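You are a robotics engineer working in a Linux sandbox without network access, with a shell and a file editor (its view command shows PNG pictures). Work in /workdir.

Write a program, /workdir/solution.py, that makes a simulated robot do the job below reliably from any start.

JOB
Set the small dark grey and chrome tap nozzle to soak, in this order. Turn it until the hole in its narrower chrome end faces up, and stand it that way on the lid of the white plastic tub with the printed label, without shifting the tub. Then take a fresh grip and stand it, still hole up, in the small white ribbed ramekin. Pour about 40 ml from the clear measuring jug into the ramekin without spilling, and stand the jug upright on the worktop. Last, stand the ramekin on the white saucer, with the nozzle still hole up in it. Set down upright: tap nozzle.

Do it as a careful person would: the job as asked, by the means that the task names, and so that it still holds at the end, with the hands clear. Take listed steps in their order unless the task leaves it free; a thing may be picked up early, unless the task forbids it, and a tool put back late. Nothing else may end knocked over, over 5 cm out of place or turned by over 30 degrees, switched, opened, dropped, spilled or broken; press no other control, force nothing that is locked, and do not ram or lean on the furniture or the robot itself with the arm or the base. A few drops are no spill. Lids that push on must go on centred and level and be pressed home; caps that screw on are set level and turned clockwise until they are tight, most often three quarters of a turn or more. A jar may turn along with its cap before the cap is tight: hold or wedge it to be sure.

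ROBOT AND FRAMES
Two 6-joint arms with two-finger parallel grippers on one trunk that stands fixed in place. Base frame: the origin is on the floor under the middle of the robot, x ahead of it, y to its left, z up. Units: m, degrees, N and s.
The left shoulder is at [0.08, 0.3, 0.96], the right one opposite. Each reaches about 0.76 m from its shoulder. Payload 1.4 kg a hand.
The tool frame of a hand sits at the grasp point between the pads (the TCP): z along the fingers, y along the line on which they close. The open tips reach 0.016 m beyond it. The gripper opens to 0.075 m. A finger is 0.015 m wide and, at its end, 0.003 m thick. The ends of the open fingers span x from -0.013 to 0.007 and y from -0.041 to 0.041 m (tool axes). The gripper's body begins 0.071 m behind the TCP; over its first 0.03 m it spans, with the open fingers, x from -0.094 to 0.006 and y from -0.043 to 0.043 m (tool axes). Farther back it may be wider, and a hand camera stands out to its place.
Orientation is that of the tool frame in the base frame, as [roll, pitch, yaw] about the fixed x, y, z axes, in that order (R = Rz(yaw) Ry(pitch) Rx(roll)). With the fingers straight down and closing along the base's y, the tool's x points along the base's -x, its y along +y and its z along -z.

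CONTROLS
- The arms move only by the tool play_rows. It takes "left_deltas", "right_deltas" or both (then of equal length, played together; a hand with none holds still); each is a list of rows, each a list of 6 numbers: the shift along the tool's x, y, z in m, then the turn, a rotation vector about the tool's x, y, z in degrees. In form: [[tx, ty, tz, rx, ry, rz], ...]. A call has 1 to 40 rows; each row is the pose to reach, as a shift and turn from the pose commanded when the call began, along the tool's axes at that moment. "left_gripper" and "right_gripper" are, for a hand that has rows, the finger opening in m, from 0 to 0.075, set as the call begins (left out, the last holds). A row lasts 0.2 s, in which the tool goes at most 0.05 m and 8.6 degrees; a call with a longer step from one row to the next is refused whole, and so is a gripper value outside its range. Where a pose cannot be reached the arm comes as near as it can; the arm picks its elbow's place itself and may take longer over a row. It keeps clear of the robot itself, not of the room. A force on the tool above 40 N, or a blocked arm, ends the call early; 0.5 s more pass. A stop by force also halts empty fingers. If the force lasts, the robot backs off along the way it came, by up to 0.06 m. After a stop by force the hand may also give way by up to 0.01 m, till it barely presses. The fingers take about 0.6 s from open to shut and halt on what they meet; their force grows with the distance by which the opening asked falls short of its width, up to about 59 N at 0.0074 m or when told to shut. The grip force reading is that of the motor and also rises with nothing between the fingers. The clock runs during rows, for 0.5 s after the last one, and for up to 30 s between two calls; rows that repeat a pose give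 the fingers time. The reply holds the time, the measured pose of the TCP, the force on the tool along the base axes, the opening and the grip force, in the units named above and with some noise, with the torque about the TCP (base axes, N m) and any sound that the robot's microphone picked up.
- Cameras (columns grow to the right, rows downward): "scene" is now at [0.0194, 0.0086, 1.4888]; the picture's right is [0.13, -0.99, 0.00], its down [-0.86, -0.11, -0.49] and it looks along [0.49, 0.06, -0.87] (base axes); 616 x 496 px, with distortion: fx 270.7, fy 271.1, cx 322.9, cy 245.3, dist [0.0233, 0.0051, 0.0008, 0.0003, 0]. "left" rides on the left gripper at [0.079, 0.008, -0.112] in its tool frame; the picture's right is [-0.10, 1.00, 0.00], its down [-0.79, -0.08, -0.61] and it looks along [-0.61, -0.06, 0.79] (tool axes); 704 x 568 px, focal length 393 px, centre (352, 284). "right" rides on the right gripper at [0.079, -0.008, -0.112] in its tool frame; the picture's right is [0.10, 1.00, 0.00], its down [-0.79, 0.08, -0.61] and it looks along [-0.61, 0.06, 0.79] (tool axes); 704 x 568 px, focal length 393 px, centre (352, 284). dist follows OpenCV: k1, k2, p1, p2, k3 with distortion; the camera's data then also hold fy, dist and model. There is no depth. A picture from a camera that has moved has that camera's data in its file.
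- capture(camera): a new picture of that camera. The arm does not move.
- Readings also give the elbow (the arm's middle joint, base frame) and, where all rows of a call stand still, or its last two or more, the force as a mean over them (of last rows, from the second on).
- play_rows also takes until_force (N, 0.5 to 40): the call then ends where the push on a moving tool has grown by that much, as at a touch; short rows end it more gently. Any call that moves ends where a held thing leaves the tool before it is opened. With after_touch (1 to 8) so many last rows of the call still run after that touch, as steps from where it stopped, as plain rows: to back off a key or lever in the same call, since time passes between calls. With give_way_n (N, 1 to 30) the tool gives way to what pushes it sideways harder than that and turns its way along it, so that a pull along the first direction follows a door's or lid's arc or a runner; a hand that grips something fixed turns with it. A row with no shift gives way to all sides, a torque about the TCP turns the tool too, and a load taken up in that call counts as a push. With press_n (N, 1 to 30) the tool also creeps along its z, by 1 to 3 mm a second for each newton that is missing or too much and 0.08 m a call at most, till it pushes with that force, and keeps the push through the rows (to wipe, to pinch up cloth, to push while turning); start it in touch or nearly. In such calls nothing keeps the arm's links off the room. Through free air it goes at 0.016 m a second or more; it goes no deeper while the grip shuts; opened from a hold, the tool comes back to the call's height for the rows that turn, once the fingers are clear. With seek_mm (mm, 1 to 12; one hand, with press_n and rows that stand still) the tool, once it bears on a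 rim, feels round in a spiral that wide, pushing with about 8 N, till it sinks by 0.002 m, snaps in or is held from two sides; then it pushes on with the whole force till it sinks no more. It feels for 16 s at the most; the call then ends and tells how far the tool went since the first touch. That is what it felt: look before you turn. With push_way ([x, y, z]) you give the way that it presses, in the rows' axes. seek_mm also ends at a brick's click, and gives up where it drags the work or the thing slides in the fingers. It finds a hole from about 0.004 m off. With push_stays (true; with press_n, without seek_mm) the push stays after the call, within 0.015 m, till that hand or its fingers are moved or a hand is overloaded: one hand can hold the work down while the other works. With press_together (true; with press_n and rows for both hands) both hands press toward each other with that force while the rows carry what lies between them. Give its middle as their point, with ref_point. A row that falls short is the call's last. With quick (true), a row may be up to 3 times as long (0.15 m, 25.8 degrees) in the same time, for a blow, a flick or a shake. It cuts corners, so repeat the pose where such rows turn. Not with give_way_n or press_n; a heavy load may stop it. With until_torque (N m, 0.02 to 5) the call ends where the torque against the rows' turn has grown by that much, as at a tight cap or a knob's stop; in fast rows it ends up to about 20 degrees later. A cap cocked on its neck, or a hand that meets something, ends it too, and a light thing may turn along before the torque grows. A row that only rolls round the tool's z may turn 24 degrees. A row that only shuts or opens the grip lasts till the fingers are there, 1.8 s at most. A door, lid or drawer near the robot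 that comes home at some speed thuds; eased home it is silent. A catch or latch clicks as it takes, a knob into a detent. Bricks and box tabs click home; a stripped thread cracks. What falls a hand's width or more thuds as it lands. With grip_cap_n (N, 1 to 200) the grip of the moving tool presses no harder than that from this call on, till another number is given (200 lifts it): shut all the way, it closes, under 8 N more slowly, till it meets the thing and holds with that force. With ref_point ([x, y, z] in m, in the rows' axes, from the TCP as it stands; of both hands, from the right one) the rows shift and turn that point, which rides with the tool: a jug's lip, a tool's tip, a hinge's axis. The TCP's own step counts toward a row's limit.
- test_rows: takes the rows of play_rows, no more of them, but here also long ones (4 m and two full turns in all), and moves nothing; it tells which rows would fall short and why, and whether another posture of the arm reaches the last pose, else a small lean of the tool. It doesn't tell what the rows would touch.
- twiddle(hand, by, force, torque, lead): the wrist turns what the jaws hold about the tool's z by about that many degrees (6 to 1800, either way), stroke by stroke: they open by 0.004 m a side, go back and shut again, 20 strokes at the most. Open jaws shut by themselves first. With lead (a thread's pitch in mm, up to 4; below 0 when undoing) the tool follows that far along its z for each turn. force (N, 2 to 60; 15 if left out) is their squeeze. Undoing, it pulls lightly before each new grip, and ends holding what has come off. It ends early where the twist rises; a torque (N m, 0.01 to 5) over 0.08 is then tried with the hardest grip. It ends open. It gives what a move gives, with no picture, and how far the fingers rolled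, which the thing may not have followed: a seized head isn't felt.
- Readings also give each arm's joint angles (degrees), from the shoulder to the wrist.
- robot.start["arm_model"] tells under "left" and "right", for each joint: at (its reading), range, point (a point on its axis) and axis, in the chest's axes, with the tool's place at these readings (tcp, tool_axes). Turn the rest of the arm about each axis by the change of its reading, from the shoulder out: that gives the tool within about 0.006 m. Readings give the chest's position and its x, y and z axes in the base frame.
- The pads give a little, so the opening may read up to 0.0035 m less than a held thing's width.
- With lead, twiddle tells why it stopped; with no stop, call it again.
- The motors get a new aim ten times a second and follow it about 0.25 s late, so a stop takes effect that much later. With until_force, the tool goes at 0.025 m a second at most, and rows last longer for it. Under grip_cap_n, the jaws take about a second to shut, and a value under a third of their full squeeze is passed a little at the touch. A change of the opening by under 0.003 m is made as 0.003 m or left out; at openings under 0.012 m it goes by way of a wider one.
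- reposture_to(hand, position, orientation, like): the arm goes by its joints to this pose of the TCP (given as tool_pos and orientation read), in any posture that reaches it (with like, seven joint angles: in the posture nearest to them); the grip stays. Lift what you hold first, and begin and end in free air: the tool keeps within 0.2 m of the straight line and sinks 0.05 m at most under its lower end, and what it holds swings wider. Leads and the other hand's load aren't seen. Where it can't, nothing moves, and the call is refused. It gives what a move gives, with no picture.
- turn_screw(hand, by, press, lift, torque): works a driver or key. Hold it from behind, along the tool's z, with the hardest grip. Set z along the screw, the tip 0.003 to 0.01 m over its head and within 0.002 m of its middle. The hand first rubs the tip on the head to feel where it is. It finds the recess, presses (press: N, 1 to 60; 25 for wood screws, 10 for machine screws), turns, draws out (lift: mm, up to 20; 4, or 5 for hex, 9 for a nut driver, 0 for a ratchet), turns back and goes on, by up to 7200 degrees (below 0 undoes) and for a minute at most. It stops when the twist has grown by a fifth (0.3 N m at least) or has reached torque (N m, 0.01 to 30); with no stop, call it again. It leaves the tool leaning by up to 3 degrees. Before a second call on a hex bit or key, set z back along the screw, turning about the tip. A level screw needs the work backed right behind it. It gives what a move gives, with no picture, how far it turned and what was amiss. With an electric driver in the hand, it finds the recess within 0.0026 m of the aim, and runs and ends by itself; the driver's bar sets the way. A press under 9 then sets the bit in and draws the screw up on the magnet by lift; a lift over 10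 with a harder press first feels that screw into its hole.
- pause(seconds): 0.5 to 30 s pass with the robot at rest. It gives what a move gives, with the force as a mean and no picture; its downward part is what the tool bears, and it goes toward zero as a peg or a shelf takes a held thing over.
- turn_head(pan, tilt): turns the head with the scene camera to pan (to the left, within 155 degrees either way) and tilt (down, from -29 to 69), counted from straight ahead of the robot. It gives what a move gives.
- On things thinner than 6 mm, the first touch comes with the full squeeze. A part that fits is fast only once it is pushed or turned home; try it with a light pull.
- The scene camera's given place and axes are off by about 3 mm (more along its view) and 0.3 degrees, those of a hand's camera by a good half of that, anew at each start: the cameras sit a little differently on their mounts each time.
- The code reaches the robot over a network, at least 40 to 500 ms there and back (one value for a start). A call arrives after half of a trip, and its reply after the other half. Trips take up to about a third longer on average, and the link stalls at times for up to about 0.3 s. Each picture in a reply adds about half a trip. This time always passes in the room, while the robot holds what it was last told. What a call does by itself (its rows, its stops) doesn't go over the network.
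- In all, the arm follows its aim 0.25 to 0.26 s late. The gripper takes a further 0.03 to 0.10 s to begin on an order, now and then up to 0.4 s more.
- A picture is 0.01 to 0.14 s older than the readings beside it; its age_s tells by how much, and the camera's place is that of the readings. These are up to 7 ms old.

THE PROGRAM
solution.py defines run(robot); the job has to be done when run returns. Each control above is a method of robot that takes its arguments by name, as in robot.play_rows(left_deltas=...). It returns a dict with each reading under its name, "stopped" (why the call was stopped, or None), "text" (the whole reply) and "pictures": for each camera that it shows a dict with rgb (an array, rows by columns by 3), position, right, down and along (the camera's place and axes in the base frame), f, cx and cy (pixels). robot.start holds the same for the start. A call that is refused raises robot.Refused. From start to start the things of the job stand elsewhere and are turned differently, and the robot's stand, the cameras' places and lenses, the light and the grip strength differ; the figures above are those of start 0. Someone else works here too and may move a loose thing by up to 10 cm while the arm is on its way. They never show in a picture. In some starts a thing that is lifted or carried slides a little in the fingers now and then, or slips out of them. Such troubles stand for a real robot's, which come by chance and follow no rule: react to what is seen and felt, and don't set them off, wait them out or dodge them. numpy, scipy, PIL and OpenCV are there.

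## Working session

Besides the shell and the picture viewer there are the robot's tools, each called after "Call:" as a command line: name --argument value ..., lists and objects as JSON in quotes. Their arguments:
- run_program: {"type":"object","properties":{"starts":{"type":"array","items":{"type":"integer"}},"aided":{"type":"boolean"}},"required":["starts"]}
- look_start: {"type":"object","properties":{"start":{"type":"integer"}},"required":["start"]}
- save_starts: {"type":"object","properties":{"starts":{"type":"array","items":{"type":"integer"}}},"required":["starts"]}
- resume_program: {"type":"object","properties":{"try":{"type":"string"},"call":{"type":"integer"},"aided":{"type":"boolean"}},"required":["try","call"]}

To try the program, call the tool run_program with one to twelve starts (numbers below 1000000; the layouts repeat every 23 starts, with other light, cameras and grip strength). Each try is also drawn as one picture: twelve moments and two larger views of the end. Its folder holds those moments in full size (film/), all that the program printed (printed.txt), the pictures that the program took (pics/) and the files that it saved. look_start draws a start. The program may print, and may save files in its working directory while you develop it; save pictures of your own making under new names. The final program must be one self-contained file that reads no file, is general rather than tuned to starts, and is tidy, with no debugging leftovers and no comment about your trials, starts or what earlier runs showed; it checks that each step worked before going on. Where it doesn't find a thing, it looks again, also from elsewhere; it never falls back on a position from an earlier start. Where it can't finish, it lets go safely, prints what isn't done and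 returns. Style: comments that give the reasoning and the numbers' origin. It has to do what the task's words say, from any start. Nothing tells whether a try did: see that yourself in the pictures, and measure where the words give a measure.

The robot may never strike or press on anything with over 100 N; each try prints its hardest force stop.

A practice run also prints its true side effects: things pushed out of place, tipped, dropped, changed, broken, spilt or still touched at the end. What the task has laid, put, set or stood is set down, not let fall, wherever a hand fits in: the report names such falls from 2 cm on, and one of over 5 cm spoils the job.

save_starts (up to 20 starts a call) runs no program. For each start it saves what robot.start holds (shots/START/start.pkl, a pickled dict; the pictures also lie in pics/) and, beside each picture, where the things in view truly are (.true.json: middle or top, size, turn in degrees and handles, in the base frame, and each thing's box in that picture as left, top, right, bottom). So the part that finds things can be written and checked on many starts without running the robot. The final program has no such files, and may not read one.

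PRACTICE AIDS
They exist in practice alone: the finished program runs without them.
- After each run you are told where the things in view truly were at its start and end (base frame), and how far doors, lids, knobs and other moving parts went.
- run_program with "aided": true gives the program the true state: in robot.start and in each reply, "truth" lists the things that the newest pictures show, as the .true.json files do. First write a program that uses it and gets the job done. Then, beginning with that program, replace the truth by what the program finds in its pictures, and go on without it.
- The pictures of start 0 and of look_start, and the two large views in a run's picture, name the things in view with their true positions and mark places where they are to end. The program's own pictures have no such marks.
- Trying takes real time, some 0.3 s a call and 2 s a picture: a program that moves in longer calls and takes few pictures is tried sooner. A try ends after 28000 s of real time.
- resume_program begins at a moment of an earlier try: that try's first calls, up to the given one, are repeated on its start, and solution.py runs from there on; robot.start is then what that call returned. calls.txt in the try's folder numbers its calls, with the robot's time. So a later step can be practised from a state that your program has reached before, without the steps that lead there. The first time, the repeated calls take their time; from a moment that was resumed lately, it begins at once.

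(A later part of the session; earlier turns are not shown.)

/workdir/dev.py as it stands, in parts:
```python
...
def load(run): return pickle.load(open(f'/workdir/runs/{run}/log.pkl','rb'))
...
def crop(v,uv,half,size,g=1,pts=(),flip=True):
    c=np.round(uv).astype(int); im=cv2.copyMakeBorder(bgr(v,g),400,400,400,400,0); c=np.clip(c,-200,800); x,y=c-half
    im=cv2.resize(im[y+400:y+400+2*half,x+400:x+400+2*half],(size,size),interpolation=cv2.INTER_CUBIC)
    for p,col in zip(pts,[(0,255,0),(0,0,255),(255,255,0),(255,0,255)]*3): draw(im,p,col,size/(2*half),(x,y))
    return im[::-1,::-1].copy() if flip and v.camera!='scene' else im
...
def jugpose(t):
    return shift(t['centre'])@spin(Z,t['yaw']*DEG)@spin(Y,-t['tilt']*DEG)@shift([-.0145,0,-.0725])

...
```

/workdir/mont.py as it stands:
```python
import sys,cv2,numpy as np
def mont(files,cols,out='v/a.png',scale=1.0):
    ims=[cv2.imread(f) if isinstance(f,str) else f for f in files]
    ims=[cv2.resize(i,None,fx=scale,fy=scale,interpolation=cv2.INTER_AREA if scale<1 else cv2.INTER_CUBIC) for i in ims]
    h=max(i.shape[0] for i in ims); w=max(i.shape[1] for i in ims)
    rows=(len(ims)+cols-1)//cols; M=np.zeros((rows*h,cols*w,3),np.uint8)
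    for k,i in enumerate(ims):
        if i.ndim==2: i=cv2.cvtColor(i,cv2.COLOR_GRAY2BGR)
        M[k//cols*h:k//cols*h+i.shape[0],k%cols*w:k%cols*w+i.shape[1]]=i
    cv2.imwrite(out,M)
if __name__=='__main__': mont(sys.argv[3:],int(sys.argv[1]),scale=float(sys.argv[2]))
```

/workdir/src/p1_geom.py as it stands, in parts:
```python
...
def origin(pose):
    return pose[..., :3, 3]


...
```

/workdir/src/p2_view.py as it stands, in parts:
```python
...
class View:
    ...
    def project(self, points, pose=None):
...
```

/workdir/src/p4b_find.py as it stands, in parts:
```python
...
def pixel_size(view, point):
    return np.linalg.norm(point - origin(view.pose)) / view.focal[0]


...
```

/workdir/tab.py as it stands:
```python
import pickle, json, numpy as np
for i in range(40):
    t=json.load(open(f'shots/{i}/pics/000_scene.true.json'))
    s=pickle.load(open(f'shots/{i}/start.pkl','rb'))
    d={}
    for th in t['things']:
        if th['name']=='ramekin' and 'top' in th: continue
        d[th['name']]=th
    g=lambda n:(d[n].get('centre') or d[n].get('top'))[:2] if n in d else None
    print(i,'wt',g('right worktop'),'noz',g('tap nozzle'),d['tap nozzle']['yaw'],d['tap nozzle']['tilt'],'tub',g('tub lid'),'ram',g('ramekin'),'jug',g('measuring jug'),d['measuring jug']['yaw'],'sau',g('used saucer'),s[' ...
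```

View /workdir/runs/010_start1/film.png

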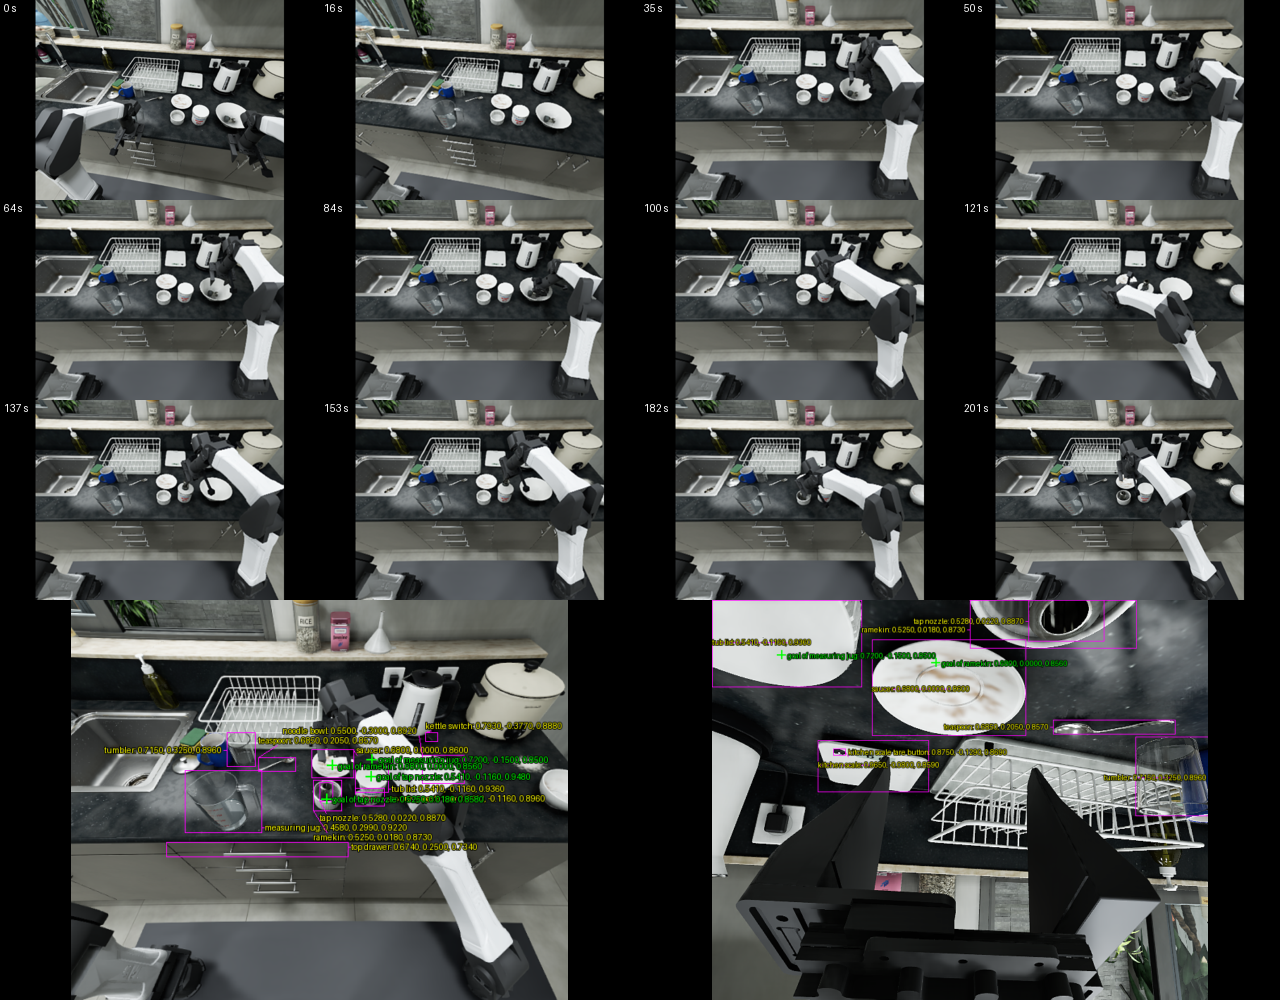

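```bash
cd /workdir; ls runs; cat runs/010_start1/printed.txt; cat tv.py tp.py tl.py; python3 tab.py; cat e4.py | head -80; cat t13.py
```

```text
003_start0
004_start0
005_start0
005_start1
005_start7
006_start0
006_start1
006_start10
006_start2
006_start4
006_start6
006_start8
006_start9
007_start6
008_start0
008_start21
009_start0
010_start0
010_start1
14 nozzle bowl [(0.3793103448275862, array([ 0.5278, -0.311 , -0.0028]), False), (0.7538461538461538, array([ 0.5496, -0.3064, -1.6738]), True)]
14 plan 70.0 180.0 9.0 0.0 0.7071067811921239 0.8593542151384203
16   reach {'bowl': False, 'nozzle': True} [-0.0996 -0.0103  0.    ]
20   reach {'bowl': False, 'nozzle': True} [  0.6742 -23.2241   0.    ]
20 TROUBLE the nozzle is not where it was nozzle:[0.555, -0.302, 0.876] y159 t95
25 nozzle bowl [(0.3563218390804598, array([ 0.5334, -0.3116,  0.0051]), False), (0.8181818181818182, array([ 0.549 , -0.3064, -1.6809]), True)]
25 plan 70.0 180.0 9.0 0.0 0.7071067811921239 0.8884780279983527
27   reach {'bowl': False, 'nozzle': True} [-0.0487  0.0191  0.    ]
31   reach {'bowl': False, 'nozzle': True} [-0.0549  0.0343  0.    ]
34   at [-0.086  -0.6935  1.0347] [ 0.1734 -0.0534 -0.1079] nozzle:[0.555, -0.302, 0.876] y159 t95
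35 gap 0.0314 nozzle:[0.555, -0.302, 0.876] y158 t95
39   hold [-5.0956 -0.1262 -2.187 ] [-0.162   4.9241 -0.4118] {'nozzle': (44, 33)}
39   est [ 0.537  -0.1221  1.0247] 0.7468590271794314 nozzle:[0.542, -0.119, 1.021] y-70 t1
39 over {'bowl': True, 'saucer': True}
47 stood [ 0.5379 -0.1183  0.9458] 1.0406703004264295 nozzle:[0.541, -0.113, 0.974] y-70 t0
48 left nozzle:[0.541, -0.113, 0.974] y-70 t0 lid:[0.541, -0.116, 0.936] y-11 t0
52 nozzle tub [(0.8904109589041096, array([ 0.5345, -0.1175,  0.0144]), False), (0.6341463414634146, array([ 0.5225, -0.1346,  0.8584]), True)]
52 plan 35.0 0.0 20.0 0.0 1.0 1.0
54   reach {'saucer': True, 'tub': False, 'ramekin': True, 'nozzle': True} [0.1283 0.0199 0.    ]
58   reach {'saucer': True, 'tub': False, 'ramekin': True, 'nozzle': True} [0.0941 0.0733 0.    ]
59   at [ 1.4915  1.057  -0.7115] [ 0.2411 -0.1698  0.1497] nozzle:[0.541, -0.113, 0.974] y-70 t0
60 gap 0.032 nozzle:[0.542, -0.113, 0.974] y-70 t0
63   hold [-1.4818 -0.0385  4.2034] [-0.3484  2.1707  0.2578] {'nozzle': (74, 67)}
63   est [0.5206 0.0173 0.9401] 1.7205786060287334 nozzle:[0.525, 0.02, 0.94] y-56 t0
63 over {'saucer': True, 'ramekin': True}
75 stood [0.5236 0.0164 0.8581] 0.7907198490477254 nozzle:[0.528, 0.022, 0.887] y-55 t0
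76 left nozzle:[0.528, 0.022, 0.887] y-55 t0 ramekin:[0.525, 0.018, 0.873] y83 t0
78 nozzle ramekin [(0.5897435897435898, array([ 0.5232,  0.0193, -0.0171]), False), (0.5245901639344263, array([0.5364, 0.0106, 2.2322]), True)]
80 nozzle bowl [(0.23809523809523808, array([ 0.5381, -0.2957, -0.0056]), False), (0.2923076923076923, array([ 0.5227, -0.3092, -2.3857]), True)]
82 nozzle tub [(0.2647058823529412, array([ 0.4963, -0.1469, -0.0071]), False), (0.4444444444444444, array([ 0.5746, -0.0826, -1.1927]), True)]
84 nozzle saucer [(0.38461538461538464, array([0.6905, 0.0235, 0.0031]), False), (0.38596491228070173, array([ 0.6884,  0.0308, -0.2315]), True)]
Traceback (most recent call last):
  File "solution.py", line 1363, in run
    try: job(L)
         ~~~^^^
  File "solution.py", line 1377, in job
    locate_nozzle(rig,'right'); rig.park('right')
    ~~~~~~~~~~~~~^^^^^^^^^^^^^
  File "solution.py", line 1224, in locate_nozzle
    raise Trouble("can't find the nozzle")
<run_path>.Trouble: can't find the nozzle
from dev import *
# tv.py cols scale run:idx[:also] ...  overlay of traces, green = on an edge
ims=[]
for a in sys.argv[3:]:
    run,i,*also=a.split(':'); i=int(i); L,_=load2(run); rig,v=view_at(L,i); W=rig.world; also=also[0] if also and also[0] in W.floor else None
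    r=W.see(v,also); names=[n for n in W.floor if (n in RINGS or n==also) and W.in_view(v,n)]; z=np.concatenate([np.zeros(6)]+[W.x[W.slot[n]] for n in names])
    im=bgr(v,.75); im[v.free==0]=im[v.free==0]*.7+[40,0,0]; s=float(sys.argv[2]); im=cv2.resize(im,None,fx=s,fy=s,interpolation=cv2.INTER_CUBIC); out={}
    for t in W.traces(v,names,z):
        if not len(t.normals): continue
        uv=t.pixels(z); off,st=v.edges(uv,t.normals,4,t.kind); ok=(st>t.contrast)&(abs(off)<t.within); out[t.name]=(len(ok),int(ok.sum()))
        draw(im,uv[ok],(0,200,0),s); draw(im,uv[~ok&(st>t.contrast)],(0,0,255),s); draw(im,uv[st<=t.contrast],(255,0,255),s)
    print(a,r,out); im=im if v.camera=='scene' else im[::-1,::-1].copy(); cv2.putText(im,str(i),(8,28),0,1,(0,255,0),2); ims.append(im)
mont(ims,int(sys.argv[1]))
from dev import *
# tp.py run cols scale idx...   (hand pictures turned upright)
L,_=load2(sys.argv[1]); ims=[]
for i in map(int,sys.argv[4:]):
    c,p=list(L[i][2]['pictures'].items())[0]; im=(255*(cv2.imread(p['file'])/255.)**.75).astype(np.uint8)
    im=im if c=='scene' else im[::-1,::-1].copy(); cv2.putText(im,str(i),(8,28),0,1,(0,255,0),2); ims.append(im)
mont(ims,int(sys.argv[2]),scale=float(sys.argv[3]))
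from dev import *
run=sys.argv[1]; a,b=int(sys.argv[2]),int(sys.argv[3]); names=sys.argv[4:] or ['nozzle']
L,_=load2(run)
for i,(n,kw,r) in enumerate(L):
    if not a<=i<=b: continue
    h='left' if 'left_deltas' in kw else 'right'
    s=' '.join(f"{t['centre']} y{t['yaw']:.0f} t{t['tilt']}" for m in names for t in [tru(r,NAMES[m])] if t) if 'truth' in r else ''
    print(i,n[:4],kw.get('camera') or h[0]+str(len(kw.get(h+'_deltas',[]))),round(r['time'],1),r[h+'_tool_pos'],r[h+'_orientation'],r[h+'_finger_gap'],r[h+'_force'],s)
0 wt [0.72, -0.15] noz [0.555, -0.302] 159.0 95 tub [0.483, -0.085] ram [0.42, 0.084] jug [0.507, 0.323] -115.0 sau [0.662, -0.02] [7.5, 60.7] [0.3032, 0.2999, 0.8921] 271
1 wt [0.72, -0.15] noz [0.555, -0.302] 159.0 95 tub [0.541, -0.116] ram [0.525, 0.018] jug [0.458, 0.299] -83.0 sau [0.68, 0.0] [8.7, 44.0] [0.2993, 0.2434, 0.885] 308
2 wt [0.72, -0.2] noz [0.555, -0.352] 159.0 95 tub [0.474, -0.095] ram [0.455, 0.087] jug [0.478, 0.292] 36.0 sau [0.716, -0.154] [-1.5, 60.2] [0.3067, 0.3026, 0.8851] 241
3 wt [0.72, -0.15] noz [0.555, -0.302] 159.0 95 tub [0.438, -0.038] ram [0.444, 0.13] jug [0.463, 0.309] 19.0 sau [0.66, 0.028] [6.7, 53.1] [0.2941, 0.3757, 0.8633] 299
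4 wt [0.72, -0.15] noz [0.555, -0.302] 159.0 95 tub [0.443, -0.069] ram [0.549, 0.118] jug [0.474, 0.292] -33.0 sau [0.655, -0.065] [5.0, 56.3] [0.2985, 0.2464, 0.8841] 287
5 wt [0.72, -0.15] noz [0.555, -0.302] 159.0 95 tub [0.418, -0.032] ram [0.552, 0.063] jug [0.496, 0.259] -100.0 sau [0.685, -0.087] [7.1, 50.7] [0.3069, 0.3003, 0.8855] 319
6 wt [0.72, -0.15] noz [0.555, -0.302] 159.0 95 tub [0.453, -0.133] ram [0.456, 0.061] jug [0.48, 0.291] 107.0 sau [0.66, -0.096] [3.7, 53.6] [0.3061, 0.303, 0.8854] 277
7 wt [0.72, -0.25] noz [0.555, -0.402] 159.0 95 tub [0.485, -0.18] ram [0.452, -0.045] jug [0.482, 0.192] -25.0 sau [0.732, -0.176] [2.9, 59.3] [0.3064, 0.2997, 0.8847] 277
8 wt [0.67, -0.2] noz [0.505, -0.352] 159.0 95 tub [0.432, -0.135] ram [0.434, -0.01] jug [0.441, 0.333] 58.0 sau [0.606, -0.025] [3.4, 47.5] [0.4853, 0.1961, 0.8888] 242
9 wt [0.67, -0.15] noz [0.505, -0.302] 159.0 95 tub [0.468, -0.109] ram [0.478, 0.028] jug [0.408, 0.275] -126.0 sau [0.63, 0.0] [6.4, 52.7] [0.4972, 0.3008, 0.8847] 243
10 wt [0.72, -0.15] noz [0.555, -0.302] 159.0 95 tub [0.424, -0.049] ram [0.428, 0.068] jug [0.486, 0.221] -157.0 sau [0.661, -0.03] [6.2, 58.5] [0.3065, 0.3, 0.8851] 322
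11 wt [0.72, -0.15] noz [0.555, -0.302] 159.0 95 tub [0.537, -0.038] ram [0.416, 0.074] jug [0.472, 0.28] -160.0 sau [0.723, -0.094] [10.0, 53.8] [0.3783, 0.4089, 0.8855] 256
12 wt [0.72, -0.15] noz [0.555, -0.302] 159.0 95 tub [0.499, -0.061] ram [0.453, 0.073] jug [0.446, 0.282] -68.0 sau [0.709, -0.077] [6.9, 47.6] [0.2369, 0.4624, 1.0344] 299
13 wt [0.72, -0.15] noz [0.555, -0.302] 159.0 95 tub [0.494, -0.118] ram [0.546, 0.066] jug [0.476, 0.331] 161.0 sau [0.68, 0.0] [10.9, 47.7] [0.2972, 0.246, 0.886] 303
14 wt [0.72, -0.2] noz [0.555, -0.352] 159.0 95 tub [0.486, -0.092] ram [0.485, 0.031] jug [0.489, 0.195] -165.0 sau [0.677, -0.099] [-0.1, 46.6] [0.3055, 0.3001, 0.8845] 272
15 wt [0.72, -0.15] noz [0.555, -0.302] 159.0 95 tub [0.464, -0.105] ram [0.457, 0.028] jug [0.477, 0.241] 166.0 sau [0.699, -0.094] [6.6, 49.7] [0.3786, 0.4074, 0.8863] 240
16 wt [0.72, -0.05] noz [0.555, -0.202] 159.0 95 tub [0.457, -0.028] ram [0.508, 0.109] jug [0.479, 0.277] 107.0 sau [0.672, 0.0] [4.3, 47.5] [0.3021, 0.3001, 0.8914] 270
17 wt [0.72, -0.15] noz [0.555, -0.302] 159.0 95 tub [0.534, -0.132] ram [0.423, 0.042] jug [0.531, 0.289] -89.0 sau [0.709, -0.055] [6.7, 48.1] [0.305, 0.2982, 0.8857] 297
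18 wt [0.67, -0.15] noz [0.505, -0.302] 159.0 95 tub [0.438, -0.095] ram [0.491, 0.096] jug [0.431, 0.349] 124.0 sau [0.63, 0.0] [6.9, 45.3] [0.4825, 0.1976, 0.8878] 266
19 wt [0.72, -0.15] noz [0.555, -0.302] 159.0 95 tub [0.532, -0.097] ram [0.52, 0.043] jug [0.5, 0.263] -60.0 sau [0.699, -0.057] [2.4, 54.6] [0.3066, 0.3014, 0.8848] 229
20 wt [0.72, -0.2] noz [0.555, -0.352] 159.0 95 tub [0.462, -0.181] ram [0.443, 0.022] jug [0.522, 0.233] -68.0 sau [0.627, -0.105] [1.0, 57.1] [0.3058, 0.2993, 0.8854] 313
21 wt [0.67, -0.25] noz [0.505, -0.402] 159.0 95 tub [0.378, -0.178] ram [0.413, -0.032] jug [0.452, 0.139] 85.0 sau [0.609, -0.099] [5.9, 46.3] [0.3975, 0.3032, 0.8852] 234
22 wt [0.72, -0.15] noz [0.555, -0.302] 159.0 95 tub [0.423, -0.109] ram [0.512, 0.054] jug [0.463, 0.276] 160.0 sau [0.709, -0.09] [13.3, 56.8] [0.3777, 0.4093, 0.8843] 233
23 wt [0.72, -0.15] noz [0.555, -0.302] 159.0 95 tub [0.483, -0.085] ram [0.42, 0.084] jug [0.507, 0.323] -115.0 sau [0.662, -0.02] [6.3, 51.3] [0.303, 0.2991, 0.8918] 303
24 wt [0.72, -0.15] noz [0.555, -0.302] 159.0 95 tub [0.541, -0.116] ram [0.525, 0.018] jug [0.458, 0.299] -83.0 sau [0.68, 0.0] [13.5, 59.8] [0.3, 0.2458, 0.8851] 228
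25 wt [0.72, -0.2] noz [0.555, -0.352] 159.0 95 tub [0.474, -0.095] ram [0.455, 0.087] jug [0.478, 0.292] 37.0 sau [0.716, -0.154] [6.0, 58.0] [0.3065, 0.3002, 0.8853] 233
26 wt [0.72, -0.15] noz [0.555, -0.302] 159.0 95 tub [0.438, -0.038] ram [0.444, 0.13] jug [0.46, 0.31] 19.0 sau [0.66, 0.028] [6.5, 47.5] [0.2928, 0.3784, 0.8636] 322
27 wt [0.72, -0.15] noz [0.555, -0.302] 159.0 95 tub [0.443, -0.069] ram [0.549, 0.118] jug [0.474, 0.292] -33.0 sau [0.655, -0.065] [9.2, 47.9] [0.2984, 0.2462, 0.884] 297
28 wt [0.72, -0.15] noz [0.555, -0.302] 159.0 95 tub [0.418, -0.032] ram [0.552, 0.063] jug [0.496, 0.259] -100.0 sau [0.685, -0.087] [10.8, 51.5] [0.3069, 0.2987, 0.8862] 297
29 wt [0.72, -0.15] noz [0.555, -0.302] 159.0 95 tub [0.453, -0.133] ram [0.456, 0.061] jug [0.48, 0.291] 107.0 sau [0.66, -0.096] [10.9, 52.1] [0.3059, 0.3003, 0.8853] 300
30 wt [0.72, -0.25] noz [0.555, -0.402] 159.0 95 tub [0.485, -0.18] ram [0.452, -0.045] jug [0.482, 0.192] -25.0 sau [0.732, -0.176] [-8.7, 59.5] [0.3064, 0.2997, 0.8847] 230
31 wt [0.67, -0.2] noz [0.505, -0.352] 159.0 95 tub [0.432, -0.135] ram [0.434, -0.01] jug [0.441, 0.333] 58.0 sau [0.606, -0.025] [2.3, 60.3] [0.4838, 0.1946, 0.884] 242
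32 wt [0.67, -0.15] noz [0.505, -0.302] 159.0 95 tub [0.468, -0.109] ram [0.478, 0.028] jug [0.408, 0.275] -126.0 sau [0.63, 0.0] [8.6, 54.8] [0.4969, 0.3006, 0.8846] 312
33 wt [0.72, -0.15] noz [0.555, -0.302] 159.0 95 tub [0.424, -0.049] ram [0.428, 0.068] jug [0.486, 0.221] -157.0 sau [0.661, -0.03] [8.8, 48.5] [0.3061, 0.3014, 0.8847] 263
34 wt [0.72, -0.15] noz [0.555, -0.302] 159.0 95 tub [0.537, -0.038] ram [0.416, 0.074] jug [0.472, 0.28] -160.0 sau [0.723, -0.094] [3.3, 55.8] [0.3786, 0.4096, 0.8856] 267
35 wt [0.72, -0.15] noz [0.555, -0.302] 159.0 95 tub [0.499, -0.061] ram [0.453, 0.073] jug [0.446, 0.282] -68.0 sau [0.709, -0.077] [6.4, 44.0] [0.2369, 0.4627, 1.0344] 320
36 wt [0.72, -0.15] noz [0.555, -0.302] 159.0 95 tub [0.494, -0.118] ram [0.546, 0.066] jug [0.476, 0.331] 161.0 sau [0.68, 0.0] [3.3, 53.1] [0.2983, 0.2463, 0.8863] 236
37 wt [0.72, -0.2] noz [0.555, -0.352] 159.0 95 tub [0.486, -0.092] ram [0.485, 0.031] jug [0.489, 0.195] -165.0 sau [0.677, -0.099] [4.5, 51.5] [0.3061, 0.2998, 0.8848] 304
38 wt [0.72, -0.15] noz [0.555, -0.302] 159.0 95 tub [0.464, -0.105] ram [0.457, 0.028] jug [0.477, 0.241] 166.0 sau [0.699, -0.094] [8.7, 56.6] [0.3778, 0.4092, 0.8861] 262
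39 wt [0.72, -0.05] noz [0.555, -0.202] 159.0 95 tub [0.457, -0.028] ram [0.508, 0.109] jug [0.479, 0.277] 106.0 sau [0.672, 0.0] [10.2, 55.8] [0.3026, 0.2992, 0.8898] 255
def job(L):
    rig=aided_setup(L); W=rig.world
    def P(*a): print(len(L.log)-1,*a)
    def err(h,g): d=difference(g,rig.tool(h)); return f"err {(d[:3]*1e3).round(1)} {(d[3:]/DEG).round(1)} F {L.last[h+'_force']} T {L.last[h+'_ft_torque']}"
    for h in SIDE: rig.play(h,np.linspace(rig.q(h),rig.raised(h,rig.q(h),ALOFT),9),BRISK); rig.park(h)
    rig.call('turn_head',pan=0,tilt=52); P(W.see(rig.view('scene')))
    for h in SIDE:
        v=View(h,rig.call('capture',camera=h)['pictures'][h]); P(W.see_fingers(v,rig.gap(h)))
    h='left'
    for tgt,d in ((W.where('ramekin')+[.04,0,.03],.36),(W.where('jug')+[0,-.03,.1],.3)):
        g=vantage(rig,h,tgt,d); rig.travel(h,g); v=rig.view(h); P(err(h,g),W.see(v))
    def tr(z):
        px=lambda z:v.project(carry(W.standing('jug',z),JUG_RIM)); uv=px(z)
        return [Trace('jug',v,px,across(np.roll(uv,-1,0)-np.roll(uv,1,0)),'line',6)]
    z0=W.x[W.slot['jug']]; z,c,s=fit(tr,z0,np.diag([.005,.005,.05])**2,(12,8,5,3,3)); P('jug',z-z0,s); W.put('jug',z)
    J=W.pose('jug'); G=shift([.094,0,.1])@pointing(-90*DEG,60*DEG)@shift([0,0,.006])
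    rig.travel(h,J@G@shift([0,0,-.07]),left_gripper=.03); rig.settle(h,J@G@shift([0,0,-.05])); P(err(h,J@G@shift([0,0,-.05]))); v=rig.view(h); P(W.see(v))
    rig.slide(h,J@G@shift([0,0,-.012])); P(err(h,J@G@shift([0,0,-.012]))); rig.slide(h,J@G,GENTLE); P(err(h,J@G)); rig.settle(h,J@G); P(err(h,J@G)); rig.view(h)
    rig.grip(h,0.0,rows=5); P('gap',rig.gap(h),L.last['left_gripper_force'],err(h,J@G),L.show('measuring jug')); rig.view(h)
    hold=inverse(rig.tool(h))@J; W.floor.pop('jug'); rig.held[h]=('jug',hold)
    r='right'
    for tgt,d in ((W.where('ramekin')+[.04,0,.03],.4),(W.where('ramekin')+[0,0,.03],.25)):
        g=vantage(rig,r,tgt,d,azs=np.array([75,60,90,45])*DEG,pitches=(0,6,12,18,24,30,36)); rig.travel(r,g); v=rig.view(r); P(err(r,g),W.see(v))
    def jugerr():
        E=rig.tool(h)@hold; c=origin(E@shift([.0145,0,.0725])); t=L.tru('measuring jug')
        return f"jug true-est {((t['centre']-c)*1e3).round(0)} tilt {t['tilt']} est {angle_between(E[:3,2],Z)/DEG:.1f} yaw {t['yaw']}"
    g=shift(.06*Z)@J@inverse(hold); P(rig.slide(h,g,GENTLE),err(h,g),jugerr()); rig.settle(h,g,.003); P(err(h,g),jugerr(),rig.gap(h)); rig.view(h); rig.view('scene')
    chi=-130*DEG
    def pour(tilt):
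        lip=W.where('ramekin')+np.array([0,0,.08])-.012*level(np.array(chi))
        Q=shift(lip)@spin(Z,chi+np.pi)@spin(Y,-tilt)@shift(-LIP)
        low=(carry(Q,LOADS['jug'][:,:3])[...,2]).min(-1); return shift(np.maximum(WORKTOP+.06-low,0)[...,None]*Z)@Q@inverse(hold)
    g=pour(np.array(0.)); P(rig.slide(h,g),err(h,g),jugerr())
    g=pour(np.arange(0,61,5)*DEG); P(rig.follow(h,g,CALM),err(h,g[-1]),jugerr()); rig.settle(h,g[-1],.003); P(err(h,g[-1]),jugerr()); rig.view(h); rig.view('scene'); rig.view(r)
    for t in range(66,85,2):
        g=pour(np.array(t*DEG)); rig.slide(h,g,(.004,.7*DEG)); rig.call('pause',seconds=1.0); P(t,err(h,g),jugerr(),L.show('ramekin')); rig.view(r)
        if t%4==2: rig.view(h)
    g=pour(np.arange(80,-1,-5)*DEG); rig.follow(h,g,CALM); rig.view(r)
    g=shift(.06*Z)@J@inverse(hold); rig.slide(h,g); P(err(h,g),jugerr())
    g=shift(-.012*Z)@J@inverse(hold); P(rig.slide(h,g,GENTLE,until_force=8),err(h,g),jugerr())
    rig.grip(h,.03,rows=5); P(err(h,g),L.show('measuring jug')); rig.slide(h,rig.tool(h)@shift([0,0,-.07])); P(L.show('measuring jug'))
run=logged(job)
from dev import *
L,_=load2('007_start6'); W=mkworld(withpics(L[0][2])); r0=L[0][2]
for n in RINGS: W.put(n,tpos(r0,n)[:2]); s=W.slot[n]; W.covariance[s,s]=1e-8
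ims=[];cr=[]
for i,(name,kw,r) in enumerate(L):
    if name!='capture' or 'right' not in r['pictures']: continue
    r=withpics(r)
    if i in(7,8): v=mkview(W,r,False); W.see_fingers(v,v.gap); continue
    v=mkview(W,r); W.loosen(('right','joints'),.3*DEG); s=W.see(v); c=W.where('ramekin')
    if i<39: continue
    a0=azimuth_of(c-origin(v.pose)); a,z=np.meshgrid(a0+np.linspace(100,-100,400)*DEG,np.arange(.05,0,-.00025))
    pts=c+level(a)*.0385+z[...,None]*Z; im=sample(bgr(v),v.project(pts.reshape(-1,3)).reshape(200,400,2)); im=np.clip(im*1.5,0,255).astype(np.uint8)
    for zz in (.01,.02,.03,.04): cv2.line(im,(0,int((.05-zz)/.00025)),(12,int((.05-zz)/.00025)),(0,255,0))
    cv2.putText(im,f"{i} t{tru(r,'measuring jug')['tilt']}",(20,20),0,.6,(0,255,255),2); ims.append(im)
    if len(cr)<4: cr.append(crop(v,v.project((c+[0,0,.035])[None])[0],85,400,.8))
mont(ims,4,'v/b.png'); mont(cr,4); cv2.imwrite('v/a.png',np.vstack([cv2.imread('v/a.png'),cv2.imread('v/b.png')]))
```

```bash
cd /workdir; ls -lt t*.py | head -12; grep -l jugviews *.py; for f in t16.py t17.py t18.py t20.py; do echo "## $f"; cat $f; done; cat t10.py
```

```text
-rw-r--r-- 1 agent agent 1081 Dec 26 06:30 tv.py
-rw-r--r-- 1 agent agent  686 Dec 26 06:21 t20.py
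-rw-r--r-- 1 agent agent  851 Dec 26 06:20 t21.py
-rw-r--r-- 1 agent agent  396 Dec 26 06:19 t23.py
-rw-r--r-- 1 agent agent  546 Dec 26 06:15 t22.py
-rw-r--r-- 1 agent agent  415 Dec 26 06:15 tp.py
-rw-r--r-- 1 agent agent  533 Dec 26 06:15 tl.py
-rw-r--r-- 1 agent agent  511 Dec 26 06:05 t19.py
-rw-r--r-- 1 agent agent 1862 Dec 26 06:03 t18.py
-rw-r--r-- 1 agent agent  890 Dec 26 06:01 t17.py
-rw-r--r-- 1 agent agent  418 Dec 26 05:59 t16.py
-rw-r--r-- 1 agent agent  838 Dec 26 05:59 t15.py
t15.py
t16.py
t6.py
t7.py
t8.py
## t16.py
from dev import *
V=pickle.load(open('jugviews.pkl','rb')); ims=[]
for st,tag,v,t in V:
    if tag!='scene' or st not in (2,8): continue
    W=true_world(st)
    for n in RINGS: v.free&=1-v.cover(carry(W.pose(n),BODIES[n]),4)
    c,sc=find_rim(v,np.array([.55,0,WORKTOP]),(.2,.45)); im=bgr(v); im[v.free==0]//=2; draw(im,v.project(c+circle(JUG_RADIUS,JUG_HEIGHT,24)),r=0); ims.append(im[80:300])
mont(ims,1,scale=2.5)
## t17.py
from dev import *
L,_=load2('007_start6'); W=mkworld(withpics(L[0][2])); r0=L[0][2]
for n in RINGS: W.put(n,tpos(r0,n)[:2]); s=W.slot[n]; W.covariance[s,s]=1e-8
ims=[]
for i,(name,kw,r) in enumerate(L):
    if name!='capture' or 'right' not in r['pictures'] or i>49: continue
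    r=withpics(r)
    if i in(7,8): v=mkview(W,r,False); W.see_fingers(v,v.gap); continue
    v=mkview(W,r); s=W.see(v)
    if i<39: continue
    P=jugpose(tru(r,'measuring jug')); M=P@shift(JUG_HEIGHT*Z)
    po=lambda z:nudge(M,z)@shift(-JUG_HEIGHT*Z)
    z,c,sup=fit(lambda z:[rim_trace(v,po,z)],np.zeros(6),np.diag(six(.006,3*DEG)**2),(14,8,5,3,3)); print(i,sup,z[:3]*1e3,z[3:]/DEG,(carry(po(z),LIP[None])-carry(P,LIP[None]))*1e3)
    uv=v.project(carry(P,LIP[None]))[0]+[0,60]
    ims+=[crop(v,uv,110,600,.7),crop(v,uv,110,600,.7,[v.project(carry(po(z),JUG_RIM)),v.project(carry(P,JUG_RIM))])]
mont(ims[:6],3)
## t18.py
from dev import *
print(shot_truth(0)['truth'])
V=pickle.load(open('nozviews.pkl','rb')); ims=[]
N=shift([.555,-.302,.876])@spin(Z,-103*DEG)@spin(Y,95*DEG)
V=[V[i] for i in (0,3,4,5)]
def rings(s):
    Rb,hb,Rc,hc,Rn,hn,Rt,ht,L=s
    return [[(Rb-.0015,0),(Rb,.0015),(Rb,hb-.0005),(Rb-.0005,hb)],[(Rc,hb),(Rc,hc),(Rn,hn)],[(Rn,hn),(Rn,ht)],[(Rt-.0015,ht),(Rt,ht+.001),(Rt,L-.001),(Rt-.001,L)]]
s0=np.array([.02,.016,.0185,.021,.013,.036,.016,.041,.056])
def pose(z): return nudge(N,z[:6])@shift([0,0,-.028])
def traces(z):
    out=[]
    parts=[solid(r) for r in rings(z[6:15])]
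    for k,(run,v,c) in enumerate(V):
        cam=lambda z,k=k,v=v:nudge(v.pose,np.r_[z[15+3*k:18+3*k],0,0,0])
        P=pose(z); covers=[v.cover(carry(P,p),0,cam(z)) for p in parts]
        for i,p in enumerate(parts):
            pts,nr=v.outline(p,P,cam(z)); uv=v.project(carry(P,pts),cam(z))
            ok=np.ones(len(uv),bool)
            for j,cv in enumerate(covers):
                if j!=i: ok&=sample(cv,uv+2*nr)==0
            R=np.array(rings(z[6:15])[i]); h=pts[ok,2]; az=azimuth_of(pts[ok]); 
            def px(zz,i=i,R=R,h=h,az=az,v=v,cam=cam):
                R2=np.array(rings(zz[6:15])[i]); h2=np.interp(h,R[:,1],R2[:,1]); r2=np.interp(h,R[:,1],R2[:,0])
                return v.project(carry(pose(zz),level(az)*r2[:,None]+h2[:,None]*Z),cam(zz))
            out.append(Trace(f'{k}.{i}',v,px,nr[ok],'dark',6))
    return out
z0=np.r_[np.zeros(6),s0,np.zeros(12)]
z,c,s=fit(traces,z0,np.diag(np.r_[six(.002,4*DEG),[.002]*9,[.001]*12]**2),(8,5,3,3,3,3)); print(z[:3]*1e3,z[3:6]/DEG,z[6:15],z[15:]*1e3,s)
print(azimuth_of(pose(z)[:3,2])/DEG,angle_between(pose(z)[:3,2],Z)/DEG,origin(pose(z)))
T=traces(z)
for k,(run,v,c) in enumerate(V):
    h=int(.04/pixel_size(v,c)); ims+=[crop(v,v.project(c[None])[0],h,600,.7,[t.pixels(z) for t in T if t.view is v])]
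mont(ims,2)
## t20.py
from dev import *
import dev; dev.DEBUG=True
class Fake:
    def __init__(s,st): s.start=shot(st)
def fakerig(st):
    rig=Rig(Fake(st)); rig.world=true_world(st)
    for h in SIDE: q=np.zeros(7); q[JOINTS]=PARKED/DEG; rig.readings[h+'_joint angles']=q
    return rig
if __name__=='__main__':
  for st in range(23):
    rig=fakerig(st); W=rig.world; W.host='bowl'; W.lying=True; W.put('nozzle',np.r_[tpos(shot_truth(st),'nozzle')[:2],-96*DEG],.857)
    t=time.time(); print(st,end=' '); plan_nozzle(rig,'right',seat(W,'tub'))
    W.host='tub'; W.lying=False; W.put('nozzle',W.where('tub')[:2],.945); print(round(time.time()-t,1),end='     '); plan_nozzle(rig,'right',seat(W,'ramekin'))
from dev import *
# feasibility of jug grips
def grips():
    out=[];par=[]
    for th in np.r_[np.arange(30,151,15),-np.arange(30,151,15)]*DEG:
        for lean in np.arange(-60,61,15)*DEG:
            for flip in (0,np.pi):
                G=spin(Z,th)@shift([JUG_RADIUS,0,JUG_HEIGHT])@spin(Y,3.7*DEG)@shift([0,0,-.018])@pointing(np.pi/2,lean,flip)
                out.append(G);par.append(('rim',round(th/DEG),round(lean/DEG),int(flip>0)))
    for az in (90,-90,180):
        for pit in (30,45,60,75,90):
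            for flip in (0,np.pi):
                out.append(shift([.094,0,.1])@pointing(az*DEG,pit*DEG,flip));par.append(('han',az,pit,int(flip>0)))
    return np.array(out),par
G,par=grips()
def pour(W,chi,tilt):
    lip=W.where('ramekin')+np.array([0,0,.085])-.022*level(chi)
    P=shift(lip)@spin(Z,chi+np.pi)@spin(Y,-tilt)@shift(-LIP)
    low=(carry(P,LOADS['jug'][:,:3])[...,2]).min(-1); return shift(np.maximum(WORKTOP+.035-low,0)[...,None]*Z)@P
for st in range(23):
    W=true_world(st); J=W.pose('jug'); W.put('nozzle' if 0 else 'jug',W.x[W.slot['jug']]); res=[]
    for hand in SIDE:
        e=np.minimum(W.ease(hand,J@G),W.ease(hand,shift(.05*Z)@J@G)); c=W.clearance(hand,J@G,.03,('jug',))
        ok=np.where((e>5*DEG)&(c>.01))[0]
        if not len(ok): continue
        chi=np.arange(0,360,15)*DEG; tl=np.array([0,20,40,60,75,90])*DEG
        P=pour(W,chi[:,None]+0*tl,tl+0*chi[:,None]); rj=W.room(carry(P,LOADS['jug'][:,:3]),LOADS['jug'][:,3],('jug','ramekin')).min(-1)
        T=P[None]@G[ok][:,None,None]; e2=W.ease(hand,T).min(-1); c2=W.clearance(hand,T,.003,('jug',)).min(-1)
        sc=np.minimum(np.minimum(e2,e[ok,None])/DEG,np.minimum(c2,rj[None])*1000)
        for i in range(len(ok)):
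            k=sc[i].argmax()
            if sc[i,k]>5: res.append((round(sc[i,k]),hand[0],par[ok[i]],round(wrap(chi[k])/DEG)))
    res.sort(reverse=True); print(st,round(W.x[W.slot['jug']][2]/DEG),len(res),[r for r in res if r[2][0]=='rim'][:2],[r for r in res if r[2][0]=='han'][:2])
```

```bash
cd /workdir; cat t15.py; cat > t24.py <<'E'
from dev import *
V=pickle.load(open('jugviews.pkl','rb')); print([(st,tag) for st,tag,v,t in V])
ims=[]
for st,tag,v,t in V:
    if tag=='scene' : continue
    P=jugpose(t); c=origin(P)+.1*Z
    if st in (0,2,4,8) : ims.append(crop(v,v.project(c[None])[0],int(.115/pixel_size(v,c)),400,.7))
mont(ims[:12],4)
E
python3 t24.py
```

```text
from dev import *
V=pickle.load(open('jugviews.pkl','rb')); P=[]
for st,tag,v,t in V:
    W=true_world(st)
    for n in RINGS: v.free&=1-v.cover(carry(W.pose(n),BODIES[n]),4)
    jc=W.where('jug'); yaw=W.x[W.slot['jug']][2]
    c,sc=find_rim(v,np.array([.55,0,WORKTOP]),(.2,.45)) if tag=='scene' else find_rim(v,jc+[.03,-.02,0],.13)
    def tr(z): return [rim_trace(v,lambda z:shift([z[0],z[1],WORKTOP])@spin(Z,z[2]),z)]
    sp,red=turn_votes(v,c)
    err=lambda s:round(wrap(TURNS[s.argmax()]-yaw)/DEG)
    far=lambda s:(s.max().round(4),s[abs(wrap(TURNS-TURNS[s.argmax()]))>35*DEG].max().round(4))
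    z,cv,sup=fit(tr,np.r_[c[:2],TURNS[sp.argmax()]],np.diag([.004,.004,.1])**2,(5,3,3))
    print(st,tag,round(np.linalg.norm(c-jc)*1e3),round(sc,2),'spout',err(sp),*far(sp),'red',err(red),*far(red),'fit',round(wrap(z[2]-yaw)/DEG,1),sup)
[(0, 'scene'), (0, 'jugA'), (0, 'jugB'), (0, 'jugC'), (1, 'scene'), (1, 'jugA'), (1, 'jugB'), (1, 'jugC'), (2, 'scene'), (2, 'jugA'), (2, 'jugB'), (2, 'jugC'), (4, 'scene'), (4, 'jugA'), (4, 'jugB'), (4, 'jugC'), (6, 'scene'), (6, 'jugA'), (6, 'jugB'), (6, 'jugC'), (8, 'scene'), (8, 'jugB'), (9, 'scene'), (9, 'jugB'), (10, 'scene'), (10, 'jugA'), (10, 'jugB'), (10, 'jugC')]
```

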